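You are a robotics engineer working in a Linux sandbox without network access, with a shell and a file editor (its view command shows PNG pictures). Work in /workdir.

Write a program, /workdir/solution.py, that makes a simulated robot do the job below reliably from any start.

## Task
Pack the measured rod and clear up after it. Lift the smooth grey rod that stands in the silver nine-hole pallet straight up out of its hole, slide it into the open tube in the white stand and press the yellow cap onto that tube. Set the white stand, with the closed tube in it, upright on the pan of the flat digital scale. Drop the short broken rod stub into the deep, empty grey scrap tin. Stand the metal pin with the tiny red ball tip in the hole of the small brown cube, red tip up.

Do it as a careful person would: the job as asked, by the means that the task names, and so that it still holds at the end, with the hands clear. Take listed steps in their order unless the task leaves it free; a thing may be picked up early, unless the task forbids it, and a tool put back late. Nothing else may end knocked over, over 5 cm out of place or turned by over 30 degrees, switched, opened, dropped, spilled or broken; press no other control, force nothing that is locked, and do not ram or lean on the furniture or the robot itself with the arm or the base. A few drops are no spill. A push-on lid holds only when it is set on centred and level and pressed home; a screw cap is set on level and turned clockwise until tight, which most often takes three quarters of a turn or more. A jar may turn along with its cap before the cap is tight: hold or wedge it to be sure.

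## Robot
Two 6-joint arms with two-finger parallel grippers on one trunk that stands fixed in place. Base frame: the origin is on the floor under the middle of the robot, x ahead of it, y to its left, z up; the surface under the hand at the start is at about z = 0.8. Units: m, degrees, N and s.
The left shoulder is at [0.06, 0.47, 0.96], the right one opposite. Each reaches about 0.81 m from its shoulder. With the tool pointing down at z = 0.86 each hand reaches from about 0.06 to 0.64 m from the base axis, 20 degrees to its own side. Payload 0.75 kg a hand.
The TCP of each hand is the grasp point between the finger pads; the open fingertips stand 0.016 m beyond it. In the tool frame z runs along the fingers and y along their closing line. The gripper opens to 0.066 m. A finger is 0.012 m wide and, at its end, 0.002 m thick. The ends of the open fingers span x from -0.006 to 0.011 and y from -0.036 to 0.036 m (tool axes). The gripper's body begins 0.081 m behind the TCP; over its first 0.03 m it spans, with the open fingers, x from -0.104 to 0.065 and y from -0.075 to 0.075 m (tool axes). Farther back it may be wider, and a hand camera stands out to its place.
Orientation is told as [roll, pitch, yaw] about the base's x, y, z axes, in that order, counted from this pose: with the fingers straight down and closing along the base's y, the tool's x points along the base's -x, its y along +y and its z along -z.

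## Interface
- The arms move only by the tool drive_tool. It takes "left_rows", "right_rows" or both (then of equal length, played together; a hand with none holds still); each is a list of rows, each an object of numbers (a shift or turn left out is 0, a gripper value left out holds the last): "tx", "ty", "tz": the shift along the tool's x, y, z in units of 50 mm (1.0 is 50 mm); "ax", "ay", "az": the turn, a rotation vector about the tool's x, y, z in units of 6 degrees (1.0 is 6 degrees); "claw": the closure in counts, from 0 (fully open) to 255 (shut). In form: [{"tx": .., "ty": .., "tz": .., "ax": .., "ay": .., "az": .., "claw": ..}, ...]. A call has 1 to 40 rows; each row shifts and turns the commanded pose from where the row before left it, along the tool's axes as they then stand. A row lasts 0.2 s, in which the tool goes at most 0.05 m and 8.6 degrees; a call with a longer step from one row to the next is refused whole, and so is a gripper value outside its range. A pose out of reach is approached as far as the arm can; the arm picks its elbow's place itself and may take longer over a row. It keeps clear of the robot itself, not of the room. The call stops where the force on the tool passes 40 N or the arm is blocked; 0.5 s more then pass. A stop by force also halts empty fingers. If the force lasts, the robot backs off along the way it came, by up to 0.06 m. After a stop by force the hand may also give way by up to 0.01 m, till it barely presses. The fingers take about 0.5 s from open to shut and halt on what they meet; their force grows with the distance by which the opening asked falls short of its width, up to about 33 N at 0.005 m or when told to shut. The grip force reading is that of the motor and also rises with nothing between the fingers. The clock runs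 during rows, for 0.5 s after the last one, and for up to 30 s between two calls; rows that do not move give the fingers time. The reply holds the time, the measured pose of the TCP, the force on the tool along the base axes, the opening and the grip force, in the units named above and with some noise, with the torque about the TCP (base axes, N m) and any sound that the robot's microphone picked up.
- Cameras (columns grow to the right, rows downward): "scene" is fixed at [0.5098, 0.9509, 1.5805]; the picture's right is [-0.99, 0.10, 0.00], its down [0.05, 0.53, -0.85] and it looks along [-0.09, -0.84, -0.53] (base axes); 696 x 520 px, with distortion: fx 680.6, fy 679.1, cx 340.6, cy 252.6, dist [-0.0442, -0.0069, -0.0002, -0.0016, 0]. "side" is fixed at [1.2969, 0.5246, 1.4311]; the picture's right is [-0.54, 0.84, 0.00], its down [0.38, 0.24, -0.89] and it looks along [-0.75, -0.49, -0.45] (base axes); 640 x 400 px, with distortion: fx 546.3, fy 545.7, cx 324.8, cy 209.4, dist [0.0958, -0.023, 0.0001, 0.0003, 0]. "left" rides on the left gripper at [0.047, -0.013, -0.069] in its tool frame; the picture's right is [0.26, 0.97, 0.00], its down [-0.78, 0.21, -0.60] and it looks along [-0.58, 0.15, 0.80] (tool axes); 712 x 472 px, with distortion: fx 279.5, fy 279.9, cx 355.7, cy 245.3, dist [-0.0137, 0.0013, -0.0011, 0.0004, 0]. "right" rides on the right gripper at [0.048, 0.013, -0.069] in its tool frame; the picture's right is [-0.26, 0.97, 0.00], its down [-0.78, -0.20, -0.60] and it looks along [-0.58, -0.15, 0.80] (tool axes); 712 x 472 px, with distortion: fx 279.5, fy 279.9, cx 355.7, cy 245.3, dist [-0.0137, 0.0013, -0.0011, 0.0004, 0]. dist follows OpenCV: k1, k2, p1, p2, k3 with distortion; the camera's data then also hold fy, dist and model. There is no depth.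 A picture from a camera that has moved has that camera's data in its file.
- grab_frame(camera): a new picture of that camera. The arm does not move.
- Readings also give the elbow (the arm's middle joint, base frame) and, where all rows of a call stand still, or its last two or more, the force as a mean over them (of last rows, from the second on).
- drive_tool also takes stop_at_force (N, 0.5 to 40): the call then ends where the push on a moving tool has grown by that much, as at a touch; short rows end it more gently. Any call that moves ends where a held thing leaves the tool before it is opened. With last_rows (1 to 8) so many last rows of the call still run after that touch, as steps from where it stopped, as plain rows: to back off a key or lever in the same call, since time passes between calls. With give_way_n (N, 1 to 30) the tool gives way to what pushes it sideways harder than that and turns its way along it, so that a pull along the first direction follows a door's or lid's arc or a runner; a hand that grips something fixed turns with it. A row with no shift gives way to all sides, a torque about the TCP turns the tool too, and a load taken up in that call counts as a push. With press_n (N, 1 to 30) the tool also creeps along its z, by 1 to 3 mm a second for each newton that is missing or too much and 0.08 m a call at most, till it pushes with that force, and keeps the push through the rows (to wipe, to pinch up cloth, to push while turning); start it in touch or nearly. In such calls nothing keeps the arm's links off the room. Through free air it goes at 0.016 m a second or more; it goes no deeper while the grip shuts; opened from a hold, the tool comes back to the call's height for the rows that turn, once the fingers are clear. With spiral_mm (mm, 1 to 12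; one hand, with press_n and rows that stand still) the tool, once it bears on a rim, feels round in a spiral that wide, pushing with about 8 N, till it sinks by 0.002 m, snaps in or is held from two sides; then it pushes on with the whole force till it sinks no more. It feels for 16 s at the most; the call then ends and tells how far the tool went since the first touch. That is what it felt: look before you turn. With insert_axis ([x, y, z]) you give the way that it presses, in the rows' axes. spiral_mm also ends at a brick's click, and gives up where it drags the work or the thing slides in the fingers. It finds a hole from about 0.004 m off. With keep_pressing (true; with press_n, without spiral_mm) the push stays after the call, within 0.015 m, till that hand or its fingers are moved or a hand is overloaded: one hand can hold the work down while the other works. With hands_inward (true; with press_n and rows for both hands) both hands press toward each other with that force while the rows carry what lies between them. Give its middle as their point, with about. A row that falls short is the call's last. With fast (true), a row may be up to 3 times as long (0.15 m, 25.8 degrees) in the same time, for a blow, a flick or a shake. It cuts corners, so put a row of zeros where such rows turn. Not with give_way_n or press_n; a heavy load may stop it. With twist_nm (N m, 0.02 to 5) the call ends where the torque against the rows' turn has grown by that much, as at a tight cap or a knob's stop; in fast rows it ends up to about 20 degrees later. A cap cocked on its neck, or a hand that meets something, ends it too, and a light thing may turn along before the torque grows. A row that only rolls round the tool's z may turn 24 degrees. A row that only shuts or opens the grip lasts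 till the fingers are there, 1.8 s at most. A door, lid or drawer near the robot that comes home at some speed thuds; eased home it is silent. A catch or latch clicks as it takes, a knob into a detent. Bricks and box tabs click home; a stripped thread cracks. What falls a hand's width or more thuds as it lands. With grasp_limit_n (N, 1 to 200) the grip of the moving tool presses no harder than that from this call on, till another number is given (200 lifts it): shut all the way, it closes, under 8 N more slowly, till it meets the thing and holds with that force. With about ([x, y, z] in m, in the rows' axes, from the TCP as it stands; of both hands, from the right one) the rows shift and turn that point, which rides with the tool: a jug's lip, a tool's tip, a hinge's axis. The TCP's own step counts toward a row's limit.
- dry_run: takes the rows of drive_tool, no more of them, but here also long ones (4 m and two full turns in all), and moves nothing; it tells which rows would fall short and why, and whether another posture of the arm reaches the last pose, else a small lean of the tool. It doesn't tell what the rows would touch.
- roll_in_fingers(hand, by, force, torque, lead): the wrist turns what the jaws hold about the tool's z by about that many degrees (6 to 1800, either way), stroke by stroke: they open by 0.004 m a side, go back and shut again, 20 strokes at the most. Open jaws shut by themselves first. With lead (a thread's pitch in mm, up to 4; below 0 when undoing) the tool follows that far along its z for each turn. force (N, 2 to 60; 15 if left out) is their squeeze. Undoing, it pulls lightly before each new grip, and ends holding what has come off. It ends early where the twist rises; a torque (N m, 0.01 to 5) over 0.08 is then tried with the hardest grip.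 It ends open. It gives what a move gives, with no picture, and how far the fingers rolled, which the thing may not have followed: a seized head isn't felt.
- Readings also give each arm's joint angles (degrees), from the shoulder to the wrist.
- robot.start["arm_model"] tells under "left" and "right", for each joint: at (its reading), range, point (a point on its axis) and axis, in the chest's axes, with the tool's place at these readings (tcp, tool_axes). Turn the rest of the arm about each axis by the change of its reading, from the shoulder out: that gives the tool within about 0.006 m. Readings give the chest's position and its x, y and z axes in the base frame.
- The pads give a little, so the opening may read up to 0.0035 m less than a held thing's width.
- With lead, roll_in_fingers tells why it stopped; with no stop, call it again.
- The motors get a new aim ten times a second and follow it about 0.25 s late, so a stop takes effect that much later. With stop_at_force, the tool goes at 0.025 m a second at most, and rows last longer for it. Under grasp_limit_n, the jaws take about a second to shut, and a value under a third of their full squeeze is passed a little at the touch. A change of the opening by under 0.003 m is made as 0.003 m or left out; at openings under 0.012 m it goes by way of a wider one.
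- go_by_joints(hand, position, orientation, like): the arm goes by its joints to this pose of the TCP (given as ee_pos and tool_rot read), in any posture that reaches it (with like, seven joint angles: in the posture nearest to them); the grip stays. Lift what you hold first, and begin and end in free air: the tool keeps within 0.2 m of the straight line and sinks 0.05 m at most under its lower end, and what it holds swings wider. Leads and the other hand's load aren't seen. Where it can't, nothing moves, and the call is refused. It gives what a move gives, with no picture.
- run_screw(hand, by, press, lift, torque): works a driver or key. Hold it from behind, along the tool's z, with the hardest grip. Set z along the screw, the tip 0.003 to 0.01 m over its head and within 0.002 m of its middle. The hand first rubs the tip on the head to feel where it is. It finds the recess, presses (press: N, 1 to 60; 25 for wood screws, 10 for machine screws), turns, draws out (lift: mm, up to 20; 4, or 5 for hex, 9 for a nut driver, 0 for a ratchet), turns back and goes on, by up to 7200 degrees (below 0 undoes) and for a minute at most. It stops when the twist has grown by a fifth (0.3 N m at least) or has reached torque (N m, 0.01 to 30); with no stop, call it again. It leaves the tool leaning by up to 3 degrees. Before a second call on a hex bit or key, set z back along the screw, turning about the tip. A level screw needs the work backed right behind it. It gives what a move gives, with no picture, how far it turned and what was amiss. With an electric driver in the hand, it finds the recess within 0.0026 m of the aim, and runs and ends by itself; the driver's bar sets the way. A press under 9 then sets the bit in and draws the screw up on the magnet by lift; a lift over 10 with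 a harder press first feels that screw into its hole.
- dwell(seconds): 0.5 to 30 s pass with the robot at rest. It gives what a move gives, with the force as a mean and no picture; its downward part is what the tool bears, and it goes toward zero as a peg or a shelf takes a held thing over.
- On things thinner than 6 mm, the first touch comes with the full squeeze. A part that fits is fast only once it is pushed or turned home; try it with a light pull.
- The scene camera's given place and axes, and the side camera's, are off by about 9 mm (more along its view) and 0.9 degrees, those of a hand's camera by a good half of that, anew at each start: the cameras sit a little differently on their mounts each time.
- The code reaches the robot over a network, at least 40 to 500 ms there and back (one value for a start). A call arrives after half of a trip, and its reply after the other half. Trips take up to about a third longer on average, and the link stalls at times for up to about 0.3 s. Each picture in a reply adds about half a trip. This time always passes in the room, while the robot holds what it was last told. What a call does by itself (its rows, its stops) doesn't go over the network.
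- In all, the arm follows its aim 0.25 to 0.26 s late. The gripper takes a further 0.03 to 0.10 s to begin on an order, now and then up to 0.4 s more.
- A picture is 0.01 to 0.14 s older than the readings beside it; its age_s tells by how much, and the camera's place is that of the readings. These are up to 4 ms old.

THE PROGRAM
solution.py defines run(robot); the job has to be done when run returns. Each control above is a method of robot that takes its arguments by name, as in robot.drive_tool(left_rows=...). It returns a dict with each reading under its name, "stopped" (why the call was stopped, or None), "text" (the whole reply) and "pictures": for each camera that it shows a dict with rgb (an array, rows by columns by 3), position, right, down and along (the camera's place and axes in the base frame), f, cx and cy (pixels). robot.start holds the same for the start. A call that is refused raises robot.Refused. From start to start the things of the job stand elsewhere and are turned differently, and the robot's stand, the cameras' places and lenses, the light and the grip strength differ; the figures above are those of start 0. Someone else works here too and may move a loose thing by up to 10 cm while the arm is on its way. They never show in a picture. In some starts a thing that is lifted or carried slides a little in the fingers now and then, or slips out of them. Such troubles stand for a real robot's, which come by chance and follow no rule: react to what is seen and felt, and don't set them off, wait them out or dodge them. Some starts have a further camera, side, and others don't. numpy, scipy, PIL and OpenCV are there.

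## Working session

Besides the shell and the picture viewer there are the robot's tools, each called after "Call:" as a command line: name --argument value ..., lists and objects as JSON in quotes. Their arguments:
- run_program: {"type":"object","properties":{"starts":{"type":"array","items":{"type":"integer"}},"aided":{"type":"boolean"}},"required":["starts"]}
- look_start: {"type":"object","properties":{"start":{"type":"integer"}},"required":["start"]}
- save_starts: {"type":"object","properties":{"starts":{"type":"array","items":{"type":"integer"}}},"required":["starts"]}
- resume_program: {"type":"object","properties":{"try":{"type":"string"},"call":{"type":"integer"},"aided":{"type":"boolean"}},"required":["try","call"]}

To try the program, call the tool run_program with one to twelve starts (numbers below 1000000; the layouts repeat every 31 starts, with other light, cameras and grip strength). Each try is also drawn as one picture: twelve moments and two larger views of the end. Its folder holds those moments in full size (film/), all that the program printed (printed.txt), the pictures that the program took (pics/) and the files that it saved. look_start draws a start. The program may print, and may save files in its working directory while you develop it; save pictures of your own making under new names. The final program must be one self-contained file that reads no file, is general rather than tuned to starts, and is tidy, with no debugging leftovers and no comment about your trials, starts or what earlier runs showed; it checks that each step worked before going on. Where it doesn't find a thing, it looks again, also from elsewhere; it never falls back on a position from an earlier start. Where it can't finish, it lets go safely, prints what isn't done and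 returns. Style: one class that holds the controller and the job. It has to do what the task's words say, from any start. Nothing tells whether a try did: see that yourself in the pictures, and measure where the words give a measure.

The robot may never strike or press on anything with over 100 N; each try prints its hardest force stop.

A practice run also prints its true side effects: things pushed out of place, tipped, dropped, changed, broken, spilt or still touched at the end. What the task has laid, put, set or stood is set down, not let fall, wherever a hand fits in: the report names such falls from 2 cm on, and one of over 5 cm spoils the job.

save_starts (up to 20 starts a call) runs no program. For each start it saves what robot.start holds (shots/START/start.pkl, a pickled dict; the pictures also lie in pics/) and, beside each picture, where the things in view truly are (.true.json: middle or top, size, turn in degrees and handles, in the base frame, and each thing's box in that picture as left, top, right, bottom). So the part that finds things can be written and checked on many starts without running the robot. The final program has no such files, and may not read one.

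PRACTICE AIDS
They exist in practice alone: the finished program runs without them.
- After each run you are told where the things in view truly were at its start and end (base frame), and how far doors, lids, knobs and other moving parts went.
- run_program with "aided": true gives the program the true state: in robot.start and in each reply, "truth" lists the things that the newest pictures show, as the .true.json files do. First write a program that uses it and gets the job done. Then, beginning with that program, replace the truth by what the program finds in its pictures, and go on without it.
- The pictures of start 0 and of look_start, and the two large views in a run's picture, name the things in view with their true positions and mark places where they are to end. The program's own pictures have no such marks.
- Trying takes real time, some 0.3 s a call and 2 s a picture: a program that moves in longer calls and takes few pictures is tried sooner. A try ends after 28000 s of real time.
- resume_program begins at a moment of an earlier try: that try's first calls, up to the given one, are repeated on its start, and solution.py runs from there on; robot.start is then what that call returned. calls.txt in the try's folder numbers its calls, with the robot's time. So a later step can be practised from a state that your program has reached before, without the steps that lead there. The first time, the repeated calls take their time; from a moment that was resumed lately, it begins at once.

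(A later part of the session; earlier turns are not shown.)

```bash
cd /workdir; cat src/50_move.py src/90_run.py
```

```text
    # ------------------------------------------------------------ moving

    def joints(self, hand):
        return backward(self.links[hand], read_pose(self.reply, hand))

    def gap(self, hand):
        return 1000 * self.reply[hand + "_finger_gap"]

    def joints_for(self, hand, pose, least_bend=20 * DEG):
        """The readings at which a hand truly has a pose."""
        arm = self.nodes[hand + " arm"]
        as_read = invert(self.nodes[hand + " base"].pose @ arm.pose) @ pose @ invert(self.nodes[hand].pose)
        return backward(self.links[hand], as_read, least_bend) - arm.offsets

    def aim_at(self, hand, pose):
        """Note a new command, and how it winds up the joints."""
        change = backward(self.links[hand], pose) - backward(self.links[hand], self.command[hand])
        self.windup[hand] = np.clip(self.windup[hand] + change, -STICK, STICK)
        self.command[hand] = pose

    def drive(self, hand, aims, gap=None, **options):
        """Command a hand through poses, as the robot reads them; gap also sets the fingers."""
        poses = [self.command[hand]]
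        for aim in aims:
            origin = poses[-1]
            step = to_step(invert(origin) @ aim)
            count = 1 + int(max(length(step[:3]) / 48, length(step[3:]) / (8.3 * DEG)))
            poses += [origin @ from_step(step * (index + 1) / count) for index in range(count)]
        poses = poses[1:] + poses[-1:]
        for begin in range(0, len(poses), 40):
            rows = []
            for pose in poses[begin:begin + 40]:
                row = to_step(invert(self.command[hand]) @ pose) / np.repeat([50, 6 * DEG], 3)
                rows.append(dict(zip(("tx", "ty", "tz", "ax", "ay", "az"), row.tolist())))
                self.aim_at(hand, pose)
            if gap is not None:
                rows[len(rows) // 3]["claw"] = round(255 * (1 - min(gap, OPEN) / OPEN))
            began = self.reply["t"]
            self.reply = self.robot.drive_tool(**{hand + "_rows": rows}, **options)
            self.windup[hand] *= np.exp(-np.clip(self.reply["t"] - began - 0.2 * (len(rows) - 2), 0.5, 3) / CREEP)
            self.assume({hand: self.joints(hand)})
            self.snapped |= "snap" in self.reply.get("heard", "")
            if self.reply["stopped"]:
                self.command[hand], self.windup[hand] = read_pose(self.reply, hand), SAG.copy()
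                break
        for name in self.riders(hand)[:1]:
            if self.gap(hand) < SHAPES[name].width - 5:
                self.attach(name, None)
                self.nodes[name].known = False
                self.drive(hand, [], OPENINGS[name])
                raise RuntimeError(f"the {name} slipped out of the fingers")
        return not self.reply["stopped"]

    def follow(self, hand, path, gap=None, afresh=False):
        """Drive through joint readings, leading each joint by what its friction holds back."""
        last, windup = self.joints(hand), self.windup[hand]
        lead = -SAG if afresh else backward(self.links[hand], self.command[hand]) - last - windup
        aims = []
        for joints in path:
            eagerness = np.minimum(np.abs(joints - last) / NOTICE, 1)
            windup = windup + (np.sign(joints - last) * STICK - windup) * eagerness
            aims.append(forward(self.links[hand], joints + lead + windup)[0])
            last = joints
        return self.drive(hand, aims, gap)

    def line(self, start, end, stride):
        """Poses along the straight way between two others."""
        step = to_step(invert(start) @ end)
        count = int(np.ceil(max(length(step[:3]) / stride, length(step[3:]) / (5 * DEG)) - 1e-6))
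        return [start @ from_step(step * (index + 1) / count) for index in range(count)]

    def glide(self, hand, goal, gap=None, stride=12):
        return self.follow(hand, [self.joints_for(hand, pose) for pose in self.line(self.pose(hand), goal, stride)], gap)

    def miss(self, hand, goal, point):
        """The way from a point of the hand to where the pose goal would put it."""
        return carry(goal, point) - carry(self.pose(hand), point)

    def steer(self, hand, goal, point=PAD, within=1.2):
        """Correct the hand until the readings show it at a pose nearby."""
        for _ in range(8):
            step = to_step(invert(self.pose(hand)) @ goal)
            if length(self.miss(hand, goal, point) * [1, 1, 0.5]) < within and length(step[3:]) < 1.2 * DEG:
                return True
            if not self.glide(hand, self.pose(hand) @ from_step(step * (1 if length(step[:3]) > 4 else 0.8))):
                break
        return False

    def nudge(self, hand, move):
        """Shift the command without turning it, in short rows, which the arm follows most evenly."""
        shares = np.linspace(0, 1, 2 + int(length(move) / 2))[1:]
        return self.drive(hand, [shift(*share * move) @ self.command[hand] for share in shares])

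    def slide(self, hand, goal, way, stride, point=PAD, give=20.0, within=0.5):
        """Move a point of the hand along a line to its goal, a stride at a time.

        Ends there, or where the command has gone on by give while the hand stays. Gives the distance left.
        """
        left = least = self.miss(hand, goal, point) @ way
        owed, begun = 0.0, False
        while left > within and owed < give:
            ahead = np.clip(0.8 * left, 0.8, stride)
            if begun:
                moved = self.nudge(hand, ahead * way + 0.55 * (self.miss(hand, goal, point) - left * way))
            else:
                moved = begun = self.glide(hand, shift(*min(ahead, 4) * way) @ self.pose(hand))
            left = self.miss(hand, goal, point) @ way
            least, owed = (left, 0.0) if left < least - 0.5 * max(ahead, owed) else (least, owed + ahead)
            if not moved or "snap" in self.reply.get("heard", ""):
                break
        return left

    def rise(self, hand, height):
        return self.slide(hand, shift(z=height + 2) @ self.pose(hand), UP, 7, give=30, within=2) < 4

    def relax(self, hand):
        """Take the push off whatever the hand bears on."""
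        self.drive(hand, [forward(self.links[hand], self.joints(hand) - SAG)[0]])
        self.windup[hand] = np.zeros(6)

    def relief(self, hand):
        """A map, in cm, of the heights that a hand and its load have to keep."""
        heights = np.full((120, 200), 45.0 if self.riders(hand) else CRUISE)
        points = self.skin(self.others(hand))
        np.maximum.at(heights, tuple((points[:, :2] // 10 + [20, 100]).astype(int).T), points[:, 2] + 25)
        heights = cv2.dilate(heights, cv2.getStructuringElement(cv2.MORPH_ELLIPSE, (9, 9)))
        return lambda places: heights[tuple((places[:, :2] // 10 + [20, 100]).astype(int).T)]

    def travel(self, hand, goal, gap=None):
        """Go to a pose by way of a level at which the hand and its load pass over everything."""
        palm = [(x, y, -81) for x in np.linspace(-104, 65, 5) for y in np.linspace(-75, 75, 5)]
        bulk = np.vstack([body.points for body in fingers(OPEN) + PALM] + [palm, self.skin(self.riders(hand), hand)])
        start, arm, relief = self.pose(hand), self.nodes[hand + " arm"], self.relief(hand)
        here, there = self.joints_for(hand, start), self.joints_for(hand, goal)
        count = 2 + int(max(np.abs(there - here).max() / (6 * DEG), length((goal - start)[:3, 3]) / 35))
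        poses = [self.pose(hand + " base") @ arm.pose @ forward(self.links[hand], joints + arm.offsets)[0]
                 for joints in np.linspace(here, there, count)]
        if "stand" in self.riders(hand):
            # The stand is kept upright all the way.
            poses = [pose @ turn(*np.cross(up, pose[2, :3])) for pose, up in zip(poses, np.linspace(start, goal, count)[:, 2, :3])]
        level = max(pose[2, 3] + (relief(points := carry(pose, bulk)) - points[:, 2]).max() for pose in poses)
        poses = [shift(z=max(0, level - pose[2, 3])) @ pose for pose in poses]
        bend = min(42 * DEG, here[2] - 12 * DEG, there[2] - 12 * DEG)
        path = self.line(start, poses[0], 25) + poses + poses[-1:] + self.line(poses[-1], goal, 22)
        return self.follow(hand, paced([here] + [self.joints_for(hand, pose, bend) for pose in path]), gap, afresh=True)

    def park(self, hand):
        side = np.sign(self.links[hand][0, 1])
        rest = shift(290, 430 * side, 270) @ pointing(0, 0)
        for _ in range(3):
            if length((rest - self.pose(hand))[:3, 3]) > 40:
                self.travel(hand, rest)

    def go(self, hand, goal, gap=None):
        """Travel to a pose, with the other hand out of the way."""
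        self.park(HANDS[1 - HANDS.index(hand)])
        require(any(self.travel(hand, goal, gap) for _ in range(6)), f"the {hand} arm was stopped on its way")

    # ------------------------------------------------------------ choosing poses

    def skin(self, names, origin=None):
        """Points on the surfaces of things."""
        return np.vstack([np.zeros((0, 3))] + [carry(self.pose(name, origin), SHAPES[name].skin) for name in names])

    def crowding(self, pose, gap, obstacles):
        """A cost that grows as a hand comes near the bench, the walls or points of other things."""
        near = carry(invert(pose), obstacles)
        near = near[(np.abs(near[:, :2]) < [130, 100]).all(1) & (near[:, 2] < 40)]
        cost = 0.0
        for bodies, margin in ((fingers(gap), 3), (PALM, 6)):
            corners = carry(pose, np.vstack([body.points for body in bodies]))
            room = min([outside(body.planes, near).min(initial=99) for body in bodies]
                       + [2 * corners[:, 2].min(), 590 - np.abs(corners[:, 1]).max(), corners[:, 0].min() - 175])
            cost += 4 * np.exp((margin - room) / (1.5 * margin)) + TIGHT * (room < margin) if room > margin - 4 else np.inf
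        return cost

    def viewpoints(self, hand, point, distance):
        """Poses, with their costs, from which a hand's camera sees a point clear of the fingers."""
        mount = self.pose(hand + " camera", hand)
        back = shift(*-carry(mount, distance * SIGHT_LINE))
        obstacles, load, relief = self.skin(self.others(hand)), self.skin(self.riders(hand), hand), self.relief(hand)
        views = []
        for heading in np.arange(-180, 180, 30) * DEG:
            for lean in np.array([-25, -10, 5, 20, 40]) * DEG:
                pose = shift(*point) @ pointing(heading, lean) @ back
                cost = strain(self.joints_for(hand, pose)) + 2 * lean ** 2
                if cost < 5 and (relief(points := carry(pose, load)) < points[:, 2]).all():
                    views.append((cost + self.crowding(shift(z=-25) @ pose, OPEN + 30, obstacles), pose))
        return [view for view in views if view[0] < 5]

    # ------------------------------------------------------------ searching

    def lookers(self):
        """The hands whose cameras may go and look; while one carries a thing, the other stays out of its way."""
        return [hand for hand in HANDS if self.riders(hand)] or HANDS

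    def look_from(self, hand, pose, *watched):
        self.go(hand, pose, None if self.riders(hand) else OPEN)
        return self.look(hand, *watched)

    def look_at(self, point, distance, earlier=(), watched=(), hands=None, along=np.zeros(3)):
        """A list with a picture of a point, from another side than the earlier ones or along a line, if one can be had."""
        views = []
        for hand in hands or self.lookers():
            for cost, pose in self.viewpoints(hand, point, distance):
                camera = pose @ self.nodes[hand + " camera"].pose
                cost += sum(4 * np.exp(-length(camera[:3, 3] - old.eye) / 70) for old in earlier)
                cost -= 10 * abs(unit(camera[:3, 3] - point) @ along)
                cost -= sum(6 * self.marks_in_sight(self.lenses[hand], name, invert(camera) @ self.pose(name))[1]
                            for name in watched)
                views.append((cost + length((pose - self.pose(hand))[:3, 3]) / 400, hand, pose))
        return [self.look_from(*min(views, key=first)[1:], *watched)] if views else []

    def confirm(self, name, along=np.zeros(3)):
        """Look from up to three sides for a thing about where the model has it. Gives the picture that shows it."""
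        pictures = []
        for distance in (210, 240, 290):
            pictures += self.look_at(self.middle(name), distance, pictures, [name], along=along)
            if pictures and name in pictures[-1].seen:
                return pictures[-1]
        return None

    def sweep(self, name):
        """Yields pictures, each of which uncovers the most of the places that a thing may have got to."""
        cells = np.array([[*place, self.support(place) + 5] for place in grid(*map(np.arange, *WORK_AREA, (20, 20)))])
        odds = np.exp(-length(cells[:, :2] - self.middle(name)[:2]) / 80)
        views = []
        for hand, place in itertools.product(self.lookers(), grid(*map(np.linspace, *WORK_AREA, (5, 8)), 0)):
            for cost, pose in self.viewpoints(hand, place, 290 - 50 * self.searches[name]):
                lens, bench = self.lenses[hand], invert(pose @ self.nodes[hand + " camera"].pose)
                points = carry(bench, cells)
                gain = in_sight(lens, points, self.blockers(lens, name, bench)) * np.minimum(330 / length(points), 1) ** 5
                views.append(Record(hand=hand, pose=pose, gain=gain, liking=np.exp(-0.05 * cost)))
        while views:
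            view = max(views, key=lambda each: each.liking * each.gain @ odds)
            odds *= 1 - 0.7 * view.gain
            views = [other for other in views if length((other.pose - view.pose)[:3, 3]) > 70]
            yield self.look_from(view.hand, view.pose)

    def search(self, name):
        """Look for a thing around the place where it last was, and on all over the bench; check a find from close by."""
        require(self.searches[name] < 2, f"the {name} was not found")
        sweep, pictures = self.sweep(name), []
        for count in (4, 3, 4, 5, 0):
            self.nodes[name].known = False
            pictures += itertools.islice(sweep, count)
            if self.find(pictures, name):
                close = []
                for distance in (190, 220, 250):
                    close += self.look_at(self.middle(name), distance, close, [name])
                    if sum(picture.fits[name].match - 0.5 for picture in close if name in picture.fits) > 0.52:
                        return
                pictures += close
        self.nodes[name].known = False
        self.searches[name] += 1
        raise RuntimeError(f"the {name} was not found")

    def need(self, *names):
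        """Search for those of the things, and of the ones that carry them, whose places aren't known."""
        for name in names:
            for each in self.lineage(name):
                if not self.nodes[each].known:
                    self.search(each)

    def relocate(self, name):
        """Look for a thing that a picture failed to show: where it should be, with its carrier, and on its own."""
        carrier = self.lineage(name)[0]
        if self.confirm(name):
            return
        if carrier != name and not self.confirm(carrier):
            self.search(carrier)
            if self.confirm(name):
                return
        self.search(name)

    def shows(self, picture, name):
        """Whether a picture bears out a thing's place; a weak match needs its carrier not to be missing."""
        carrier = self.lineage(name)[0]
        return name in picture.seen and (picture.fits[name].match > 0.75 or carrier in picture.seen or carrier not in picture.fits)

    def approach(self, hand, name, pose, gap=None):
        """Go to a pose (a function of the model) near a thing, and make sure that the thing is still there."""
        self.go(hand, pose(), gap)
        if not self.shows(self.look(hand, name, *self.riders(hand)[:1]), name):
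            before = self.top(name)
            self.relocate(name)
            require(length(self.top(name) - before) < 15, f"the {name} has been moved")
            self.go(hand, pose(), gap)

    def watch(self, hand, name):
        """Look again at a thing that a hand is close to, and at what the hand holds."""
        held = self.riders(hand)[:1]
        fits = self.look(hand, name, *held).fits
        for each in [name] + held:
            matches = [fits[part].match for part in self.lineage(each) if part in fits]
            require(max(matches, default=1) > 0.4, f"the {each} is not where it was")

    def novelty(self, hand, pose, name):
        """How much a picture of a thing from a pose would tell about the arm."""
        arm = self.nodes[hand + " arm"]
        present, arm.joints = arm.joints, self.joints_for(hand, pose)
        steps = self.relative(hand + " camera", name)[1] / spread(0.4, 0.6, 0.2, 0.1)[:, None]
        arm.joints = present
        return np.linalg.slogdet(np.eye(6) + steps @ self.covariance @ steps.T)[1]

    def calibrate(self, hand, names, distances):
        """Look at things from the postures that tell most about the arm's and the camera's errors."""
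        pictures = []
        for distance in distances:
            views = [(self.novelty(hand, pose, name) - 0.5 * cost, pose) for name in names if self.nodes[name].known
                     for cost, pose in self.viewpoints(hand, self.top(name), distance)]
            if views:
                self.go(hand, max(views, key=first)[1], OPEN)
                pictures.append(self.look(hand))
        return pictures

    def survey(self):
        """Find the pallet, calibrate the right arm on it, find the other things and calibrate the left arm."""
        pictures = []
        for place in SURVEY:
            new = self.look_at([*place, 0], 340, hands=["right"])
            pictures += new
            if new and "pallet" not in self.known() and self.find(new, "pallet"):
                pictures += self.calibrate("right", ["pallet"], (260, 260, 240))
        self.need("pallet")
        for name in SHAPES:
            if name not in self.known():
                self.find(pictures, name)
        pictures += self.calibrate("right", ["pallet", "stand", "cube"], (190, 190, 170))
        self.need("scale")
        pictures += self.look_at(self.top("scale"), 330, hands=["left"])
        self.album = pictures + self.calibrate("left", ["scale", "tin"], (280, 240, 200))
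        self.homes = {name: self.middle(name) for name in self.known()}



def run(robot):
    Packer(robot).work()
```

```bash
cd /workdir/dev; ./sm 028; ls /workdir; cat wrap.py 2>/dev/null || cat ../wrap.py
```

```text
52: rod 95-|rod 134-|rod 154+|cap 209+|pin 328+ 
53: rod 81+|cap 138+|pin 257+ 
54: rod 84+|cap 140+|pin 260+ 
55: rod 86+|cap 145+|224 pin has been moved.|pin 279+ 
56: rod 91-|rod 128-|rod 152+|cap 210+|pin 330+ 
57: rod 98-|rod 128-|rod 150+|cap 211 tube is not where it was.|221 S tube|256 tube was not found.|256 S tube|292 tube was not found.|306 S tube|306 tube was not found.|306 S tube|306 tube was not found.|306 S tube|306 tube was not found.|306 S tube|306 tube was not found.|306 S tube|306 tube was not found.|306 S tube|306 tube was not found.|306 S tube|306 tube was not found.|pin 385+|393 S tube|393 tube was not found.|393 S tube|393 tube was not found.|393 S tube|393 tube was not found.|393 S tube|393 tube was not found.|393 S tube|393 tube was not found.|393 S tube|393 tube was not found.|393 S tube|393 tube was not found.|393 S tube|393 tube was not found.|393 S tube|393 tube was not found.|393 S tube|393 tube was not found.
58: rod 83+|cap 138+|167 STOP-r-force|pin 280+ 
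59: rod 82+|cap 135+|203 S tin|216 tin has been moved.|pin 278+ 
60: rod 85+|cap 157-|cap 191-|cap 217+|pin 338+ 
61: rod 82+|cap 151-|cap 185+|pin 304+ 
62: rod 87+|cap 153-|cap 173-|cap 201+|pin 327+ 
69: rod 104-|rod 118-|rod 141+|cap 200+|230 STOP-r-force|pin 302 pin is not where it was.|pin 317 pin is not where it was.|pin 331 pin is not where it was.|pin 392+ 
__pycache__
dev
job.py
pics
runs
shots
solution.py
src
start0
"dev wrapper: logs calls and saves snapshots"
import sys,time,pickle,os,traceback,shutil
sys.path[:0]=['/workdir','/workdir/dev']
from ov import *
np.set_printoptions(precision=1,suppress=True,linewidth=220)
F=lambda v:'['+' '.join('%.1f'%x for x in v)+']'
U6=np.array([1,1,1,DEG,DEG,DEG])
class Dev(Packer):
    def __init__(s,robot):
        s.f=open('log.txt','w'); s.n=0; s.np=0; s.depth=0; s.calls=[]; os.makedirs('s',exist_ok=True); shutil.copy('/workdir/job.py','job_used.py')
        class Proxy:
            start=robot.start; Refused=robot.Refused
            def __getattr__(p,k):
                def f(**a):
                    r=getattr(robot,k)(**a); s.n+=1
                    if k=='grab_frame': s.shot=r
                    else:
                        s.calls.append((s.n,k,a,r))
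                        if r.get('stopped'): s.say('STOPPED',r['stopped'],loud=True)
                        for key in r:
                            if not key.startswith(('left','right','chest','stop')) and key not in('t','stopped','text','pictures','truth'): s.say('NOTE',key,r[key],loud=True)
                    return r
                return f
        super().__init__(Proxy())
        pickle.dump({k:v for k,v in robot.start.items()},open('start.pkl','wb'))
    def say(s,*a,loud=False):
        print('%3d'%s.n+' '*s.depth,*a,file=s.f,flush=True)
    def drive(s,hand,aims,gap=None,**o):
        ok=super().drive(hand,aims,gap,**o); P=s.pose(hand); x=''
        if getattr(s,'goal',None) and s.goal[0]==hand: x='miss '+F(Packer.miss(s,*s.goal)@turn(z=s.joints(hand)[0])[:3,:3])+' rot '+F(to_step(invert(P)@s.goal[1])[3:]/DEG)
        s.say('.',hand[0],len(aims),F(P[:3,3]),'lag',F((s.command[hand]-read_pose(s.reply,hand))[:3,3]),'gap %.1f'%s.gap(hand),'Fz %.0f'%s.reply[hand+'_force'][2],x,o or '')
        return ok
    def photograph(s,hand):
        p=super().photograph(hand); s.np+=1; p.no=s.np; s.pic=p; shot=s.shot['pictures'][hand]
        s.rec=dict(shot={**shot,'rgb':cv2.imencode('.png',shot['rgb'])[1]},hand=hand,reply=s.reply,before=s.snapshot(),truth=s.shot.get('truth'),call=s.n,command=dict(s.command))
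        s.dump(); return p
    def dump(s):
        s.rec['after']=s.snapshot(); s.rec['matches']={n:f.match for n,f in getattr(s.pic,'fits',{}).items()}
        pickle.dump(s.rec,open('s/%03d.pkl'%s.np,'wb'))
    def look(s,hand,*a,**k):
        p=super().look(hand,*a,**k); s.dump()
        s.say('PIC',p.no,hand[0],' '.join('%s %.2f%s'%(n,f.match,'!%.0f'%f.surprise if f.surprise>12 else '') for n,f in p.fits.items()),' '.join('| %s in hand %s ax %s'%(n,F(s.nodes[n].pose[:3,3]),F([np.arctan2(-s.nodes[n].pose[0,2],-s.nodes[n].pose[2,2])/DEG,s.nodes[n].pose[1,2]/DEG])) for n in s.riders(hand)[:1]))
        return p
    def state(s):
        s.say('STATE',' '.join('%s%s'%(n,F(centre(s,n))) for n in s.known()))
def traced(name):
    def f(s,*a,**k):
        s.say('>',name,*[x for x in a if isinstance(x,(str,int,float))]); s.depth+=1; old=getattr(s,'goal',None); t=time.process_time()
        if name in('steer','slide'): i=2 if name=='steer' else 4; s.goal=(a[0],a[1],a[i] if len(a)>i else k.get('point',PAD))
        try: r=getattr(Packer,name)(s,*a,**k)
        finally: s.depth-=1; s.goal=old
        if name=='confirm': s.say('< confirm',bool(r))
        elif isinstance(r,(bool,np.bool_,float,str)) or r is None and name not in('calibrate','park'): s.say('<',name,'%.1f'%r if isinstance(r,float) else r,'cpu %.1f'%(time.process_time()-t) if time.process_time()-t>1.5 else '')
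        if name in('pick','enter') or name=='release' and a[1]=='stand': s.say('JOINTS',name,a[name!='pick'],np.round(s.joints(r if name=='pick' else a[0])/DEG).astype(int))
        if name=='plan': s.say('JOINTS plan',a[0],r.hand and r.hand[0],'%.1f'%r.cost,*(['h%s g%d rel%.0f roll%.0f'%(getattr(r.grip,'height',''),r.grip.gap,np.arctan2(-r.grip.pose[2,0],-r.grip.pose[2,2])/DEG,(s.pose(a[0])@r.grip.pose)[2,1]/DEG)] if r.hand else []),'%.0fs'%(time.process_time()-t))
        if s.depth==0: s.state()
        return r
    return f
QUIET='explain appearance is_scenery evidence grips label lookers look_from sweep watch apt_grips apt_plan resting_goals take withdraw relax seat middle shows aiming insert free_places check approach lineage others top unsettle track overlaps relief done need attempt put_down expect aim_at foot rise marks_in_sight best_goal round_grips round_goals attach centre_in_hand drive follow line glide nudge miss joints gap joints_for add_node chain relative pose known riders put loosen assume correct snapshot restore blockers observe photograph look bench_map support guesses options skin crowding viewpoints novelty travel park work go look_at'.split()
for name,v in list(vars(Packer).items()):
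    if callable(v) and name[0]!='_' and name not in QUIET and name not in vars(Dev) and not isinstance(v,staticmethod): setattr(Dev,name,traced(name))
def main(robot,body=lambda P:P.work()):
    P=Dev(robot); job.print=lambda m:P.say('SETBACK',m[9:]) if m.startswith('Setback') else print(m[:20])
    try: body(P)
    except Exception: traceback.print_exc(file=P.f); print(traceback.format_exc()[-80:])
    finally:
        P.say('END t',P.reply['t'],'cpu %.0f'%time.process_time()); pickle.dump(dict(calls=P.calls,final=P.snapshot()),open('calls.pkl','wb'))
def resume(robot,run,pic,body):
    "go on from the state after picture pic of an earlier run (resume_program at that picture's call)"
    a,b=run.split('_'); run='/workdir/runs/%03d_start%s'%(int(a),b); d=pickle.load(open(run+'/s/%03d.pkl'%pic,'rb'))
    class R:
        start=pickle.load(open(run+'/start.pkl','rb'))
        def __getattr__(s,k): return getattr(robot,k)
    def go(P):
        P.reply,P.command=d['reply'],dict(d['command']); P.restore(d['after']); import show; show.with_album(P,'%s_%s'%(a,b)); body(P)
    main(R(),go)
def dropping(names,seed=0):
    "let go of each of the things once, early in its first travel"
    names=list(names); rng=np.random.default_rng(seed)
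    def follow(s,hand,path,gap=None,afresh=False):
        held=s.riders(hand)[:1]
        if afresh and held and held[0] in names:
            names.remove(held[0]); k=1+int(rng.uniform(.05,.6)*len(path)); Packer.follow(s,hand,path[:k],gap,afresh)
            s.say('DROP',held[0],F(centre(s,held[0]))); s.drive(hand,[],SHAPES[held[0]].width+3.5); s.drive(hand,[shift(z=25*(held[0]=='stand'))@s.command[hand]]); s.drive(hand,[],0); path=path[k:] or path[-1:]
        return Packer.follow(s,hand,path,gap,afresh)
    Dev.follow=follow
def start_number(robot):
    K=pickle.load(open('/workdir/dev/keys.pkl','rb')); return int(np.argmin(length(K-robot.start['pictures']['scene']['position'])))
def edge_drop(far):
    "let the stand slip on its way, so that the hand stops about far mm from its start"
    F0=Dev.follow; todo=[1]
    def follow(s,hand,path,gap=None,afresh=False):
        if afresh and todo and s.riders(hand)[:1]==['stand']:
            todo.clear(); Y=[forward(s.links[hand],q)[0][1,3]-read_pose(s.reply,hand)[1,3] for q in path]; k=int(np.argmin(np.abs(np.array(Y)-far))); R=s.robot
            class H:
                Refused=R.Refused
                def drive_tool(h,**a):
                    rows=a[hand+'_rows']; rows[-3]['claw']=60; rows[-2]['claw']=255; s.robot=R; return R.drive_tool(**a)
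            s.robot=H(); s.say('DROP stand at',round(Y[k])); Packer.follow(s,hand,path[:k+1],gap,afresh); path=path[k+1:]
        return F0(s,hand,path,gap,afresh)
    Dev.follow=follow
```

```bash
cd /workdir; cat src/10_base.py; cat src/20_shapes.py
```

```text
"""Pack the measured rod and clear up after it.

The program keeps one model of the bench: a tree of poses (arm bases, joint offsets, hands, cameras
and things) with a common covariance. Every picture of a hand camera corrects that model, by fitting
the outlines of the things to the edges in the picture. So the arms are calibrated while the things
are found, and what a hand holds is measured in the fingers before it is put anywhere.

Lengths are in mm, with z counted from the bench top. Angles are in radians unless marked DEG.
"""
import copy
import itertools
from types import SimpleNamespace as Record

import cv2
import numpy as np
from scipy import fft
from scipy.spatial import ConvexHull, KDTree
from scipy.spatial.transform import Rotation

DEG = np.pi / 180
HANDS = ("right", "left")
BENCH_TOP = np.array([0.0, 0.0, 800.0])
UP = np.array([0.0, 0.0, 1.0])


def first(entry):
    return entry[0]


def require(condition, setback):
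    if not condition:
        raise RuntimeError(setback)


# ---------------------------------------------------------------- poses

def frame(rotation, position=(0, 0, 0)):
    pose = np.eye(4)
    pose[:3, :3], pose[:3, 3] = rotation, position
    return pose


def shift(x=0.0, y=0.0, z=0.0):
    return frame(np.eye(3), (x, y, z))


def turn(x=0.0, y=0.0, z=0.0):
    """The pose that turns by a rotation vector."""
    return frame(cv2.Rodrigues(np.array([x, y, z], float))[0])


def invert(pose):
    return frame(pose[:3, :3].T, -pose[:3, :3].T @ pose[:3, 3])


def carry(pose, points):
    return np.asarray(points) @ pose[:3, :3].T + pose[:3, 3]


def to_step(pose):
    """A pose as six numbers: its shift and its rotation vector."""
    return np.concatenate([pose[:3, 3], Rotation.from_matrix(pose[:3, :3]).as_rotvec()])


def from_step(step):
    return shift(*step[:3]) @ turn(*step[3:])


def adjoint(pose):
    """Takes a small step in a pose's own axes to the same step in its parent's axes."""
    result = np.zeros((6, 6))
    result[:3, :3] = result[3:, 3:] = pose[:3, :3]
    result[:3, 3:] = np.cross(pose[:3, 3], pose[:3, :3].T).T
    return result


def length(vectors):
    return np.linalg.norm(vectors, axis=-1)


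def unit(vectors):
    return vectors / (np.linalg.norm(vectors, axis=-1, keepdims=True) + 1e-12)


def direction(start, end):
    return unit((end - start)[:3, 3])


def tilt(pose):
    """The angle between a thing's axis and the vertical."""
    return np.arccos(np.clip(pose[2, 2], -1, 1))


def lies(pose):
    return abs(pose[2, 2]) < 0.3


def stands(pose):
    return abs(pose[2, 2]) > 0.997


def pointing(heading, lean):
    """A hand that points down, with its fingers swung out by lean toward heading."""
    return turn(z=heading) @ turn(y=np.pi - lean)


def spread(across, up, tip, spin):
    """Standard deviations of a pose, from mm and degrees."""
    return np.array([across, across, up, tip * DEG, tip * DEG, spin * DEG])


def grid(*ticks):
    """All combinations of the ticks, as rows."""
    return np.stack(np.meshgrid(*ticks, indexing="ij"), -1).reshape(-1, len(ticks))


# ---------------------------------------------------------------- arms

JOINT_AXES = np.eye(3)[[2, 1, 1, 2, 1, 2]]
JOINT_LOW = np.array([-120, -60, 38, -110, 14, -168]) * DEG
JOINT_HIGH = np.array([120, 68, 150, 110, 116, 168]) * DEG


def read_pose(reply, hand):
    rotation = Rotation.from_euler("xyz", reply[hand + "_tool_rot"], degrees=True).as_matrix()
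    return frame(rotation, 1000 * np.array(reply[hand + "_ee_pos"]) - BENCH_TOP) @ turn(y=np.pi)


def read_camera(shot):
    axes = np.array([shot["right"], shot["down"], shot["along"]]).T
    return frame(Rotation.from_matrix(axes).as_matrix(), 1000 * np.array(shot["position"]) - BENCH_TOP)


def read_links(start, hand):
    """The shifts that lead to each of an arm's six joints, and from the last one to the TCP."""
    model = start["arm_model"][hand]
    shoulder, elbow, wrist = 1000 * np.array(model["point"])[[1, 3, 5]]
    swing = np.array(model["axis"][0]) * model["at"][0] * DEG
    links = np.zeros((7, 3))
    links[0] = shoulder + 1000 * np.array(start["chest position"]) - BENCH_TOP
    links[2] = (elbow - shoulder) @ (turn(*swing) @ turn(y=model["at"][1] * DEG))[:3, :3] * [1, 0, 1]
    links[3, 2] = length(wrist - elbow)
    links[6, 2] = length(1000 * np.array(model["tcp"]) - wrist)
    return links


def forward(links, joints):
    """The pose of the TCP, and the step that each joint gives it."""
    pose, steps = np.eye(4), []
    for link, axis, angle in zip(links, JOINT_AXES, joints):
        pose = pose @ shift(*link) @ turn(*axis * angle)
        steps.append(adjoint(pose)[:, 3:] @ axis)
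    return pose @ shift(*links[6]), np.array(steps).T


def backward(links, pose, least_bend=0.0):
    """The joint angles for a pose of the TCP; the arm is stretched toward one out of reach."""
    x, y, z = pose[:3, 3] - links[6, 2] * pose[:3, 2] - links[0]
    upper, fore, crank = length(links[2]), links[3, 2], np.arctan2(links[2, 0], links[2, 2])
    stretch = (x * x + y * y + z * z - upper ** 2 - fore ** 2) / (2 * upper * fore)
    bend = np.arccos(np.clip(stretch, -1, np.cos(least_bend)))
    waist, elbow = np.arctan2(y, x), bend + crank
    shoulder = np.arctan2(np.hypot(x, y), z) - np.arctan2(fore * np.sin(bend), upper + fore * np.cos(bend)) - crank
    wrist = turn(y=-shoulder - elbow) @ turn(z=-waist) @ pose
    return np.array([waist, shoulder, elbow, np.arctan2(wrist[1, 2], wrist[0, 2]), tilt(wrist),
                     np.arctan2(wrist[2, 1], -wrist[2, 0])])


def paced(postures):
    """A path of postures, slowed down where the arm is stretched: its friction reads as a large force there."""
    path = []
    for last, joints in zip(postures, postures[1:]):
        pace = max((min(last[2], joints[2]) - 38 * DEG) / 7, 1 * DEG)
        path += list(np.linspace(last, joints, 2 + int(abs(joints[2] - last[2]) / pace))[1:])
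    return path


def strain(joints):
    """How awkward a posture is; infinite outside the joints' working range."""
    room = np.minimum(joints - JOINT_LOW, JOINT_HIGH - joints)
    if room.min() < 0:
        return np.inf
    return 3 * np.exp(-room / (8 * DEG)).sum() + joints[3] ** 2 + 0.1 * joints[5] ** 2


def clumsiness(joints):
    """The same for fine work, which a stretched arm does badly."""
    return strain(joints) + (max(0, 85 - joints[2] / DEG) / 18) ** 2


# ---------------------------------------------------------------- shapes

# A tint weighs red, green and blue so that the inside of an outline comes out above its outside.
ANY = np.zeros(3)
BRIGHT = np.ones(3) / 3
DARK = -BRIGHT
YELLOW = np.array([0.5, 0.5, -1.0])
BROWN = np.array([1.0, 0.0, -1.0])
RED = np.array([1.0, -0.6, -0.4])

PALLET_TOP, PALLET_HOLE_FLOOR, PALLET_PITCH = 64.0, 44.0, 42.0
PALLET_HOLES = [(PALLET_PITCH * i, PALLET_PITCH * j) for i in (-1, 0, 1) for j in (-1, 0, 1)]
STAND_TOP, TUBE_TOP, TUBE_FLOOR = 40.0, 94.2, 9.5
CUBE_TOP, CUBE_FLOOR = 40.0, 8.0
SCALE_TOP, TIN_TOP, TIN_FLOOR = 18.0, 75.5, 4.0
ROD_LENGTH, PIN_LENGTH, STUB_LENGTH = 100.0, 88.0, 30.0
CAP_HEIGHT, CAP_HOME = 28.2, 87.0
PAN = shift(18, 0, SCALE_TOP)


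def circle(radius, x=0.0, y=0.0, z=0.0, count=48):
    angles = np.arange(count) * 2 * np.pi / count
    return np.c_[x + radius * np.cos(angles), y + radius * np.sin(angles), np.full(count, z)]


def plate(half_x, half_y, radius, z):
    """A rectangle with round corners."""
    arc = circle(radius, z=z, count=24)
    corners = [(1, 1), (-1, 1), (-1, -1), (1, -1)]
    return np.vstack([np.roll(arc, -6 * i, 0)[:7] + [x * (half_x - radius), y * (half_y - radius), 0]
                      for i, (x, y) in enumerate(corners)])


def block(half_x, half_y, height, radius):
    """A box with round edges."""
    angles = np.linspace(0, 1.5, 5)
    return np.vstack([plate(half_x - inset, half_y - inset, radius - inset, z)
                      for inset, rise in zip(radius * (1 - np.cos(angles)), radius * (1 - np.sin(angles)))
                      for z in (rise, height - rise)])


def lathe(*profile):
    return np.vstack([circle(radius, z=z) for radius, z in profile])


def face(points, tint, group=0, rim=False, facing=1):
    """A flat outline that faces along the thing's z, against it or (0) all ways; of a rim, only the near side counts.

    Each group of outlines weighs alike in a match.
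    """
    return Record(points=points, tint=tint, group=group, above=-np.inf, planes=None, rim=rim, facing=facing)


def solid(points, tint, group=0, above=-np.inf):
    """A convex body, whose silhouette counts from the height above on."""
    normals = np.vstack([circle(1, count=16), UP, -UP])
    return Record(points=points, tint=tint, group=group, above=above, rim=False,
                  planes=np.c_[normals, (points @ normals.T).max(0)])


def outside(planes, points):
    """About how far points lie outside a convex body."""
    return (planes[:, :3] @ points.T - planes[:, 3:]).max(0)


def shape(top, period, *parts, mouth=0.0, blur=0.3, slack=0.2):
    """A thing with its top face at the height top. It looks the same every period degrees (0: round).

    Its edges are seen within blur pixels and slack mm; polished metal mirrors its surroundings and needs more.
    """
    skin = []
    solids = [part for part in parts if part.planes is not None]
    for part in solids:
        ticks = [np.linspace(low, high, 2 * int((high - low) / 14) + 3)
                 for low, high in zip(part.points.min(0), part.points.max(0))]
        points = grid(*ticks)
        skin.append(points[(np.abs(outside(part.planes, points) + 1) < 2.5) & (length(points[:, :2]) >= mouth)])
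    mouths = [solid(lathe((mouth, top - 1), (mouth, top)), ANY)] if mouth else []
    return Record(top=top, period=period, parts=parts, solids=solids, skin=np.vstack(skin), mouths=mouths,
                  blur=blur, slack=slack, width=np.ptp(solids[0].points[:, 1]))


RUBY = solid(lathe(*[(2.8 * np.sin(a), 85.5 - 2.8 * np.cos(a)) for a in np.linspace(0.05, 3.1, 11)]), RED, 1)
SPARE_HOLES = [face(circle(10.5, x, 0, STAND_TOP), DARK, 1) for x in (-50, 50)]
SHAPES = {
    "pallet": shape(PALLET_TOP, 180,
                    solid(np.vstack([plate(72, 72, 16, z) for z in (10, PALLET_TOP - 1)]), ANY, above=np.inf),
                    face(plate(72, 72, 16, 63.9), BRIGHT),
                    *[face(circle(9.1, x, y, 64.1), DARK, 1) for x, y in PALLET_HOLES],
                    *[face(circle(4.2, x, y, 64), DARK, 1) for x in (-21, 21) for y in (-61, 61)]),
    "scale": shape(SCALE_TOP, 360,
                   solid(np.vstack([plate(109, 84, 19, z) for z in (4, SCALE_TOP - 1)]), ANY, above=np.inf),
                   face(plate(109.1, 84.15, 19, 17.3), BRIGHT),
                   face(circle(9.5, -86.4, -55, 19.1), DARK, 1)),
    "stand": shape(STAND_TOP, 180, solid(block(70, 19.85, STAND_TOP, 2.8), BRIGHT, above=8), *SPARE_HOLES),
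    "cube": shape(CUBE_TOP, 90,
                  solid(block(19.75, 19.75, CUBE_TOP, 2.75), BROWN, above=8),
                  face(circle(5.95, z=CUBE_TOP), DARK, 1)),
    "tin": shape(TIN_TOP, 0,
                 solid(lathe((39.8, 0), (42.1, TIN_TOP)), ANY),
                 face(circle(40.1, z=TIN_TOP), DARK, 1), mouth=38),
    "cap": shape(CAP_HEIGHT, 0,
                 solid(lathe((12.35, 0), (12.35, CAP_HEIGHT - 1), (11.35, CAP_HEIGHT)), YELLOW),
                 face(circle(11.35, z=CAP_HEIGHT), ANY, 1, rim=True),
                 face(circle(9.7), DARK, 1, facing=-1)),
    "tube": shape(TUBE_TOP, 0,
                  solid(lathe((9.5, STAND_TOP), (9.5, TUBE_TOP)), ANY, above=45),
                  face(circle(6.55, z=TUBE_TOP), DARK, 1)),
    "rod": shape(ROD_LENGTH, 0,
                 solid(lathe((5, 0), (5, ROD_LENGTH)), ANY),
                 face(circle(5, z=ROD_LENGTH), BRIGHT, 1, rim=True), blur=0.8),
    "pin": shape(PIN_LENGTH, 0, solid(lathe((5, 0), (5, 70), (1.5, 77)), ANY), RUBY, blur=0.8),
    "stub": shape(STUB_LENGTH, 0,
                  solid(lathe((5.85, 0), (5.85, STUB_LENGTH)), ANY),
                  face(circle(5.85, z=STUB_LENGTH), ANY, 1), blur=0.5),
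}
# How things look where they have fallen or been put, by the height of what they rest on. A polished thing on the
# dark bench mirrors it in its flanks, and seems slimmer; the stand is no brighter than the scale.
LOOKS = {
    ("rod", 0): shape(ROD_LENGTH, 0, solid(lathe((3.7, 0), (3.7, ROD_LENGTH)), BRIGHT), blur=0.8, slack=0.8),
    ("pin", 0): shape(PIN_LENGTH, 0, solid(lathe((3.7, 0), (3.7, 70), (1.5, 77)), BRIGHT), RUBY, blur=0.8, slack=0.8),
    ("stub", 0): shape(STUB_LENGTH, 0, solid(lathe((4.4, 1), (4.4, STUB_LENGTH - 1)), BRIGHT), blur=0.8, slack=0.8),
    ("stub", TIN_FLOOR): shape(STUB_LENGTH, 0, solid(lathe((5.85, 0), (5.85, STUB_LENGTH)), DARK), blur=0.8, slack=0.6),
    ("stand", SCALE_TOP): shape(STAND_TOP, 180, solid(block(70, 19.85, STAND_TOP, 2.8), ANY, above=8), *SPARE_HOLES),
}
# The shank of the held pin mirrors the dark fingers, and stands out against its cone.
HELD_PIN = shape(PIN_LENGTH, 0, SHAPES["pin"].parts[0], solid(RUBY.points, ANY, 1),
                 face(circle(5, z=70), BRIGHT, 3, rim=True, facing=0), blur=0.8, slack=0.3)


def resting(name, rest, floor):
    """The pose of a thing on a level, with its middle over the origin; rest turns it onto the side that is down."""
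    lowest = min(carry(rest, SHAPES[name].solids[0].points)[:, 2].min(), 0)
    return shift(*-rest[:2, 2] * SHAPES[name].top / 2, floor - lowest) @ rest


def hull(*sections):
    """A convex body through rectangles (z, x from, x to, y from, y to)."""
    corners = np.array([(x, y, z) for z, *sides in sections for x in sides[:2] for y in sides[2:]], float)
    return Record(points=corners, planes=np.unique(ConvexHull(corners).equations.round(6), axis=0) * [1, 1, 1, -1])


def carry_planes(pose, planes):
    normals = planes[:, :3] @ pose[:3, :3].T
    return np.c_[normals, planes[:, 3] + normals @ pose[:3, 3]]


FINGER = [hull((16, -4, 8.5, 0, 3), (-33, -14, 20, 2, 21)),
          hull((-33, -14, 20, 2, 21), (-45, -20, 31, 3, 25), (-60, -25, 33, 3, 28), (-81, -25, 33, 3, 28))]
PALM = [hull((-81, -104, 65, -75, 75), (-140, -104, 65, -75, 75), (-220, -45, 45, -45, 45)),
        hull((-66, 38, 62, -30, 30), (-81, 33, 65, -30, 30))]


def fingers(gap):
    """The bodies of both fingers in the tool's axes."""
    sides = [np.diag([1, side, 1, 1]) @ shift(y=gap / 2) for side in (1, -1)]
    return [Record(points=carry(side, body.points), planes=carry_planes(side, body.planes))
            for side in sides for body in FINGER]
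```

```bash
cd /workdir/dev; W=190 ./lg 28_57 186 226
```

```text
186 . r 2 [593.7 -222.3 133.0] lag [-0.1 -0.5 -4.8] gap 24.6 Fz 6 miss [-0.7 0.0 -6.3] rot [0.2 0.9 0.1] 
187 . r 2 [593.5 -222.0 131.6] lag [-0.2 -0.9 -6.4] gap 24.6 Fz 8 miss [-0.6 -0.3 -4.9] rot [0.2 1.0 0.1] 
188 . r 2 [593.7 -222.4 128.6] lag [-0.6 -0.8 -6.4] gap 24.6 Fz 6 miss [-0.6 0.1 -1.9] rot [0.1 1.0 0.0] 
189 . r 1 [593.8 -222.1 126.8] lag [-1.2 -1.1 -6.1] gap 24.6 Fz 8 miss [-0.9 -0.0 -0.1] rot [0.2 1.1 0.0] 
189 < slide 0.1 
190 PIC 37 r scale 1.00 stand 1.00 tube 0.83 cap 0.76 | cap in hand [8.8 0.3 19.6] ax [24.8 -0.0]
190 > slide right 1.5 5 0.7
191 . r 1 [592.5 -222.5 124.2] lag [-1.2 -0.2 -5.3] gap 24.6 Fz 7 miss [-2.4 0.6 -3.6] rot [0.2 0.9 0.2] 
192 . r 1 [591.9 -223.1 122.1] lag [-1.6 0.1 -4.4] gap 24.6 Fz 6 miss [-1.6 0.8 -1.5] rot [0.2 0.9 0.2] 
193 . r 1 [590.5 -223.7 119.6] lag [-1.3 0.7 -2.9] gap 24.6 Fz 6 miss [0.0 0.6 1.1] rot [0.1 0.7 0.1] 
193 < slide -0.9 
193 > slide right 1.5 5 0.7
194 . r 1 [590.5 -223.6 119.1] lag [1.3 0.7 -3.8] gap 24.6 Fz 4 miss [1.9 -0.0 -3.4] rot [0.1 0.7 0.1] 
195 . r 1 [590.4 -223.5 116.1] lag [2.1 1.0 -2.1] gap 24.6 Fz 4 miss [2.0 -0.2 -0.3] rot [0.1 0.4 0.2] 
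196 . r 1 [590.4 -223.5 114.2] lag [3.2 1.5 -0.7] gap 24.6 Fz 2 miss [2.1 -0.2 1.6] rot [0.0 0.2 0.2] 
196 < slide -0.7 
196 > slide right 1.5 5 0.7
197 . r 1 [591.4 -223.2 113.7] lag [3.9 0.3 -1.1] gap 24.6 Fz 3 miss [4.9 -1.2 0.3] rot [0.3 0.3 0.4] 
198 . r 1 [594.3 -221.9 113.9] lag [2.9 -0.5 -0.8] gap 24.6 Fz -1 miss [1.6 -1.0 0.0] rot [0.3 0.5 0.3] 
199 . r 1 [595.7 -221.8 113.8] lag [2.9 -0.6 -0.8] gap 24.6 Fz -0 miss [0.4 -0.4 0.1] rot [0.3 0.5 0.3] 
199 < slide 0.4 
200 . r 5 [598.8 -221.0 114.6] lag [3.9 -1.1 -1.6] gap 24.6 Fz 0 
200 > slide right 1.5 5 0.7
201 . r 1 [601.1 -220.5 115.0] lag [3.2 -1.1 -2.8] gap 24.6 Fz 1 miss [0.1 -0.5 -3.0] rot [0.0 -0.1 0.1] 
202 . r 1 [601.3 -220.5 115.0] lag [3.3 -1.3 -4.5] gap 24.6 Fz 3 miss [-0.1 -0.4 -3.0] rot [0.1 -0.1 0.1] 
203 . r 1 [602.0 -220.4 114.8] lag [2.8 -1.6 -6.1] gap 24.6 Fz 7 miss [-0.9 -0.2 -2.8] rot [0.1 0.1 0.1] 
204 . r 1 [602.5 -220.1 114.6] lag [2.2 -2.1 -7.8] gap 24.6 Fz 7 miss [-1.5 -0.2 -2.6] rot [0.1 0.2 -0.0] 
205 . r 1 [602.8 -219.4 114.4] lag [1.4 -3.2 -9.2] gap 24.6 Fz 9 miss [-2.1 -0.7 -2.4] rot [0.2 0.5 0.1] 
205 < slide 0.6 
206 . r 4 [605.7 -219.2 115.3] lag [2.7 -3.6 -10.1] gap 24.6 Fz 3 
206 > slide right 1.5 5 0.7
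207 . r 1 [607.1 -219.2 115.1] lag [2.9 -3.1 -10.9] gap 24.6 Fz 8 miss [-2.0 -0.1 -4.9] rot [-0.0 0.7 -0.1] 
208 . r 2 [608.2 -218.4 114.9] lag [0.7 -4.4 -12.8] gap 24.6 Fz 11 miss [-3.4 -0.3 -4.7] rot [0.1 1.1 -0.4] 
209 . r 2 [608.1 -218.1 112.5] lag [-1.1 -5.7 -12.7] gap 24.6 Fz 13 miss [-3.6 -0.7 -2.3] rot [0.2 1.3 -0.4] 
210 NOTE heard snap
210 . r 2 [607.5 -219.0 109.5] lag [-2.0 -5.9 -11.2] gap 24.6 Fz 14 miss [-2.7 -0.1 0.7] rot [0.2 1.4 -0.4] 
210 < slide -1.5 
211 PIC 38 r tube 0.31 cap 0.78 | cap in hand [9.3 0.3 19.1] ax [27.2 0.0]
211 SETBACK the tube is not where it was.
211 > cap_tube
212 . r 9 [599.3 -219.9 146.3] lag [0.4 -0.1 15.1] gap 24.6 Fz -1 
213 PIC 39 r scale 0.99 rod 0.23 stand 0.82 tube 0.54 cap 0.84 | cap in hand [9.3 0.3 19.1] ax [27.7 0.1]
213 > relocate tube
213 > confirm tube
214 . r 11 [559.5 -240.1 220.5] lag [-2.1 -0.0 22.6] gap 24.6 Fz 2 
215 PIC 40 r scale 0.99 cap 0.80 rod 0.00 stand 0.68 tube 0.00 | cap in hand [9.4 0.3 19.1] ax [27.8 0.1]
216 . r 11 [537.3 -213.9 249.6] lag [2.7 1.2 1.0] gap 24.6 Fz -12 
217 PIC 41 r pallet 0.93 scale 1.00 cap 0.84 rod 0.12 pin 0.88 stand 0.38 tube 0.19 | cap in hand [9.4 0.3 19.1] ax [27.8 0.1]
218 . r 22 [517.2 -348.7 250.1] lag [-1.5 0.7 15.2] gap 24.6 Fz -0 
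219 PIC 42 r scale 0.95 tin 0.86 cap 0.75 stub 0.96 stand 0.86 tube 0.00 | cap in hand [9.4 0.3 19.1] ax [27.9 0.1]
219 < confirm False
219 > confirm stand
220 . r 12 [572.5 -259.4 168.7] lag [1.6 0.9 5.1] gap 24.6 Fz -5 
221 PIC 43 r scale 1.00 cap 0.83 stand 0.93 | cap in hand [9.4 0.3 19.0] ax [27.9 0.1]
221 < confirm True
221 > search tube
222 . r 35 [586.5 -224.6 199.7] lag [2.7 -0.3 2.3] gap 24.6 Fz -10 
223 PIC 44 r pallet 1.00 scale 0.73 stand 1.00 tin 0.62 cap 0.87 pin 0.86 stub 0.97 | cap in hand [9.4 0.3 19.0] ax [27.9 0.2]
225 . r 51 [540.4 -160.0 197.3] lag [-1.2 -1.4 21.9] gap 24.6 Fz 4 
226 PIC 45 r scale 0.70 stand 1.00 cap 0.88 | cap in hand [9.3 0.3 18.9] ax [27.8 0.2]
```

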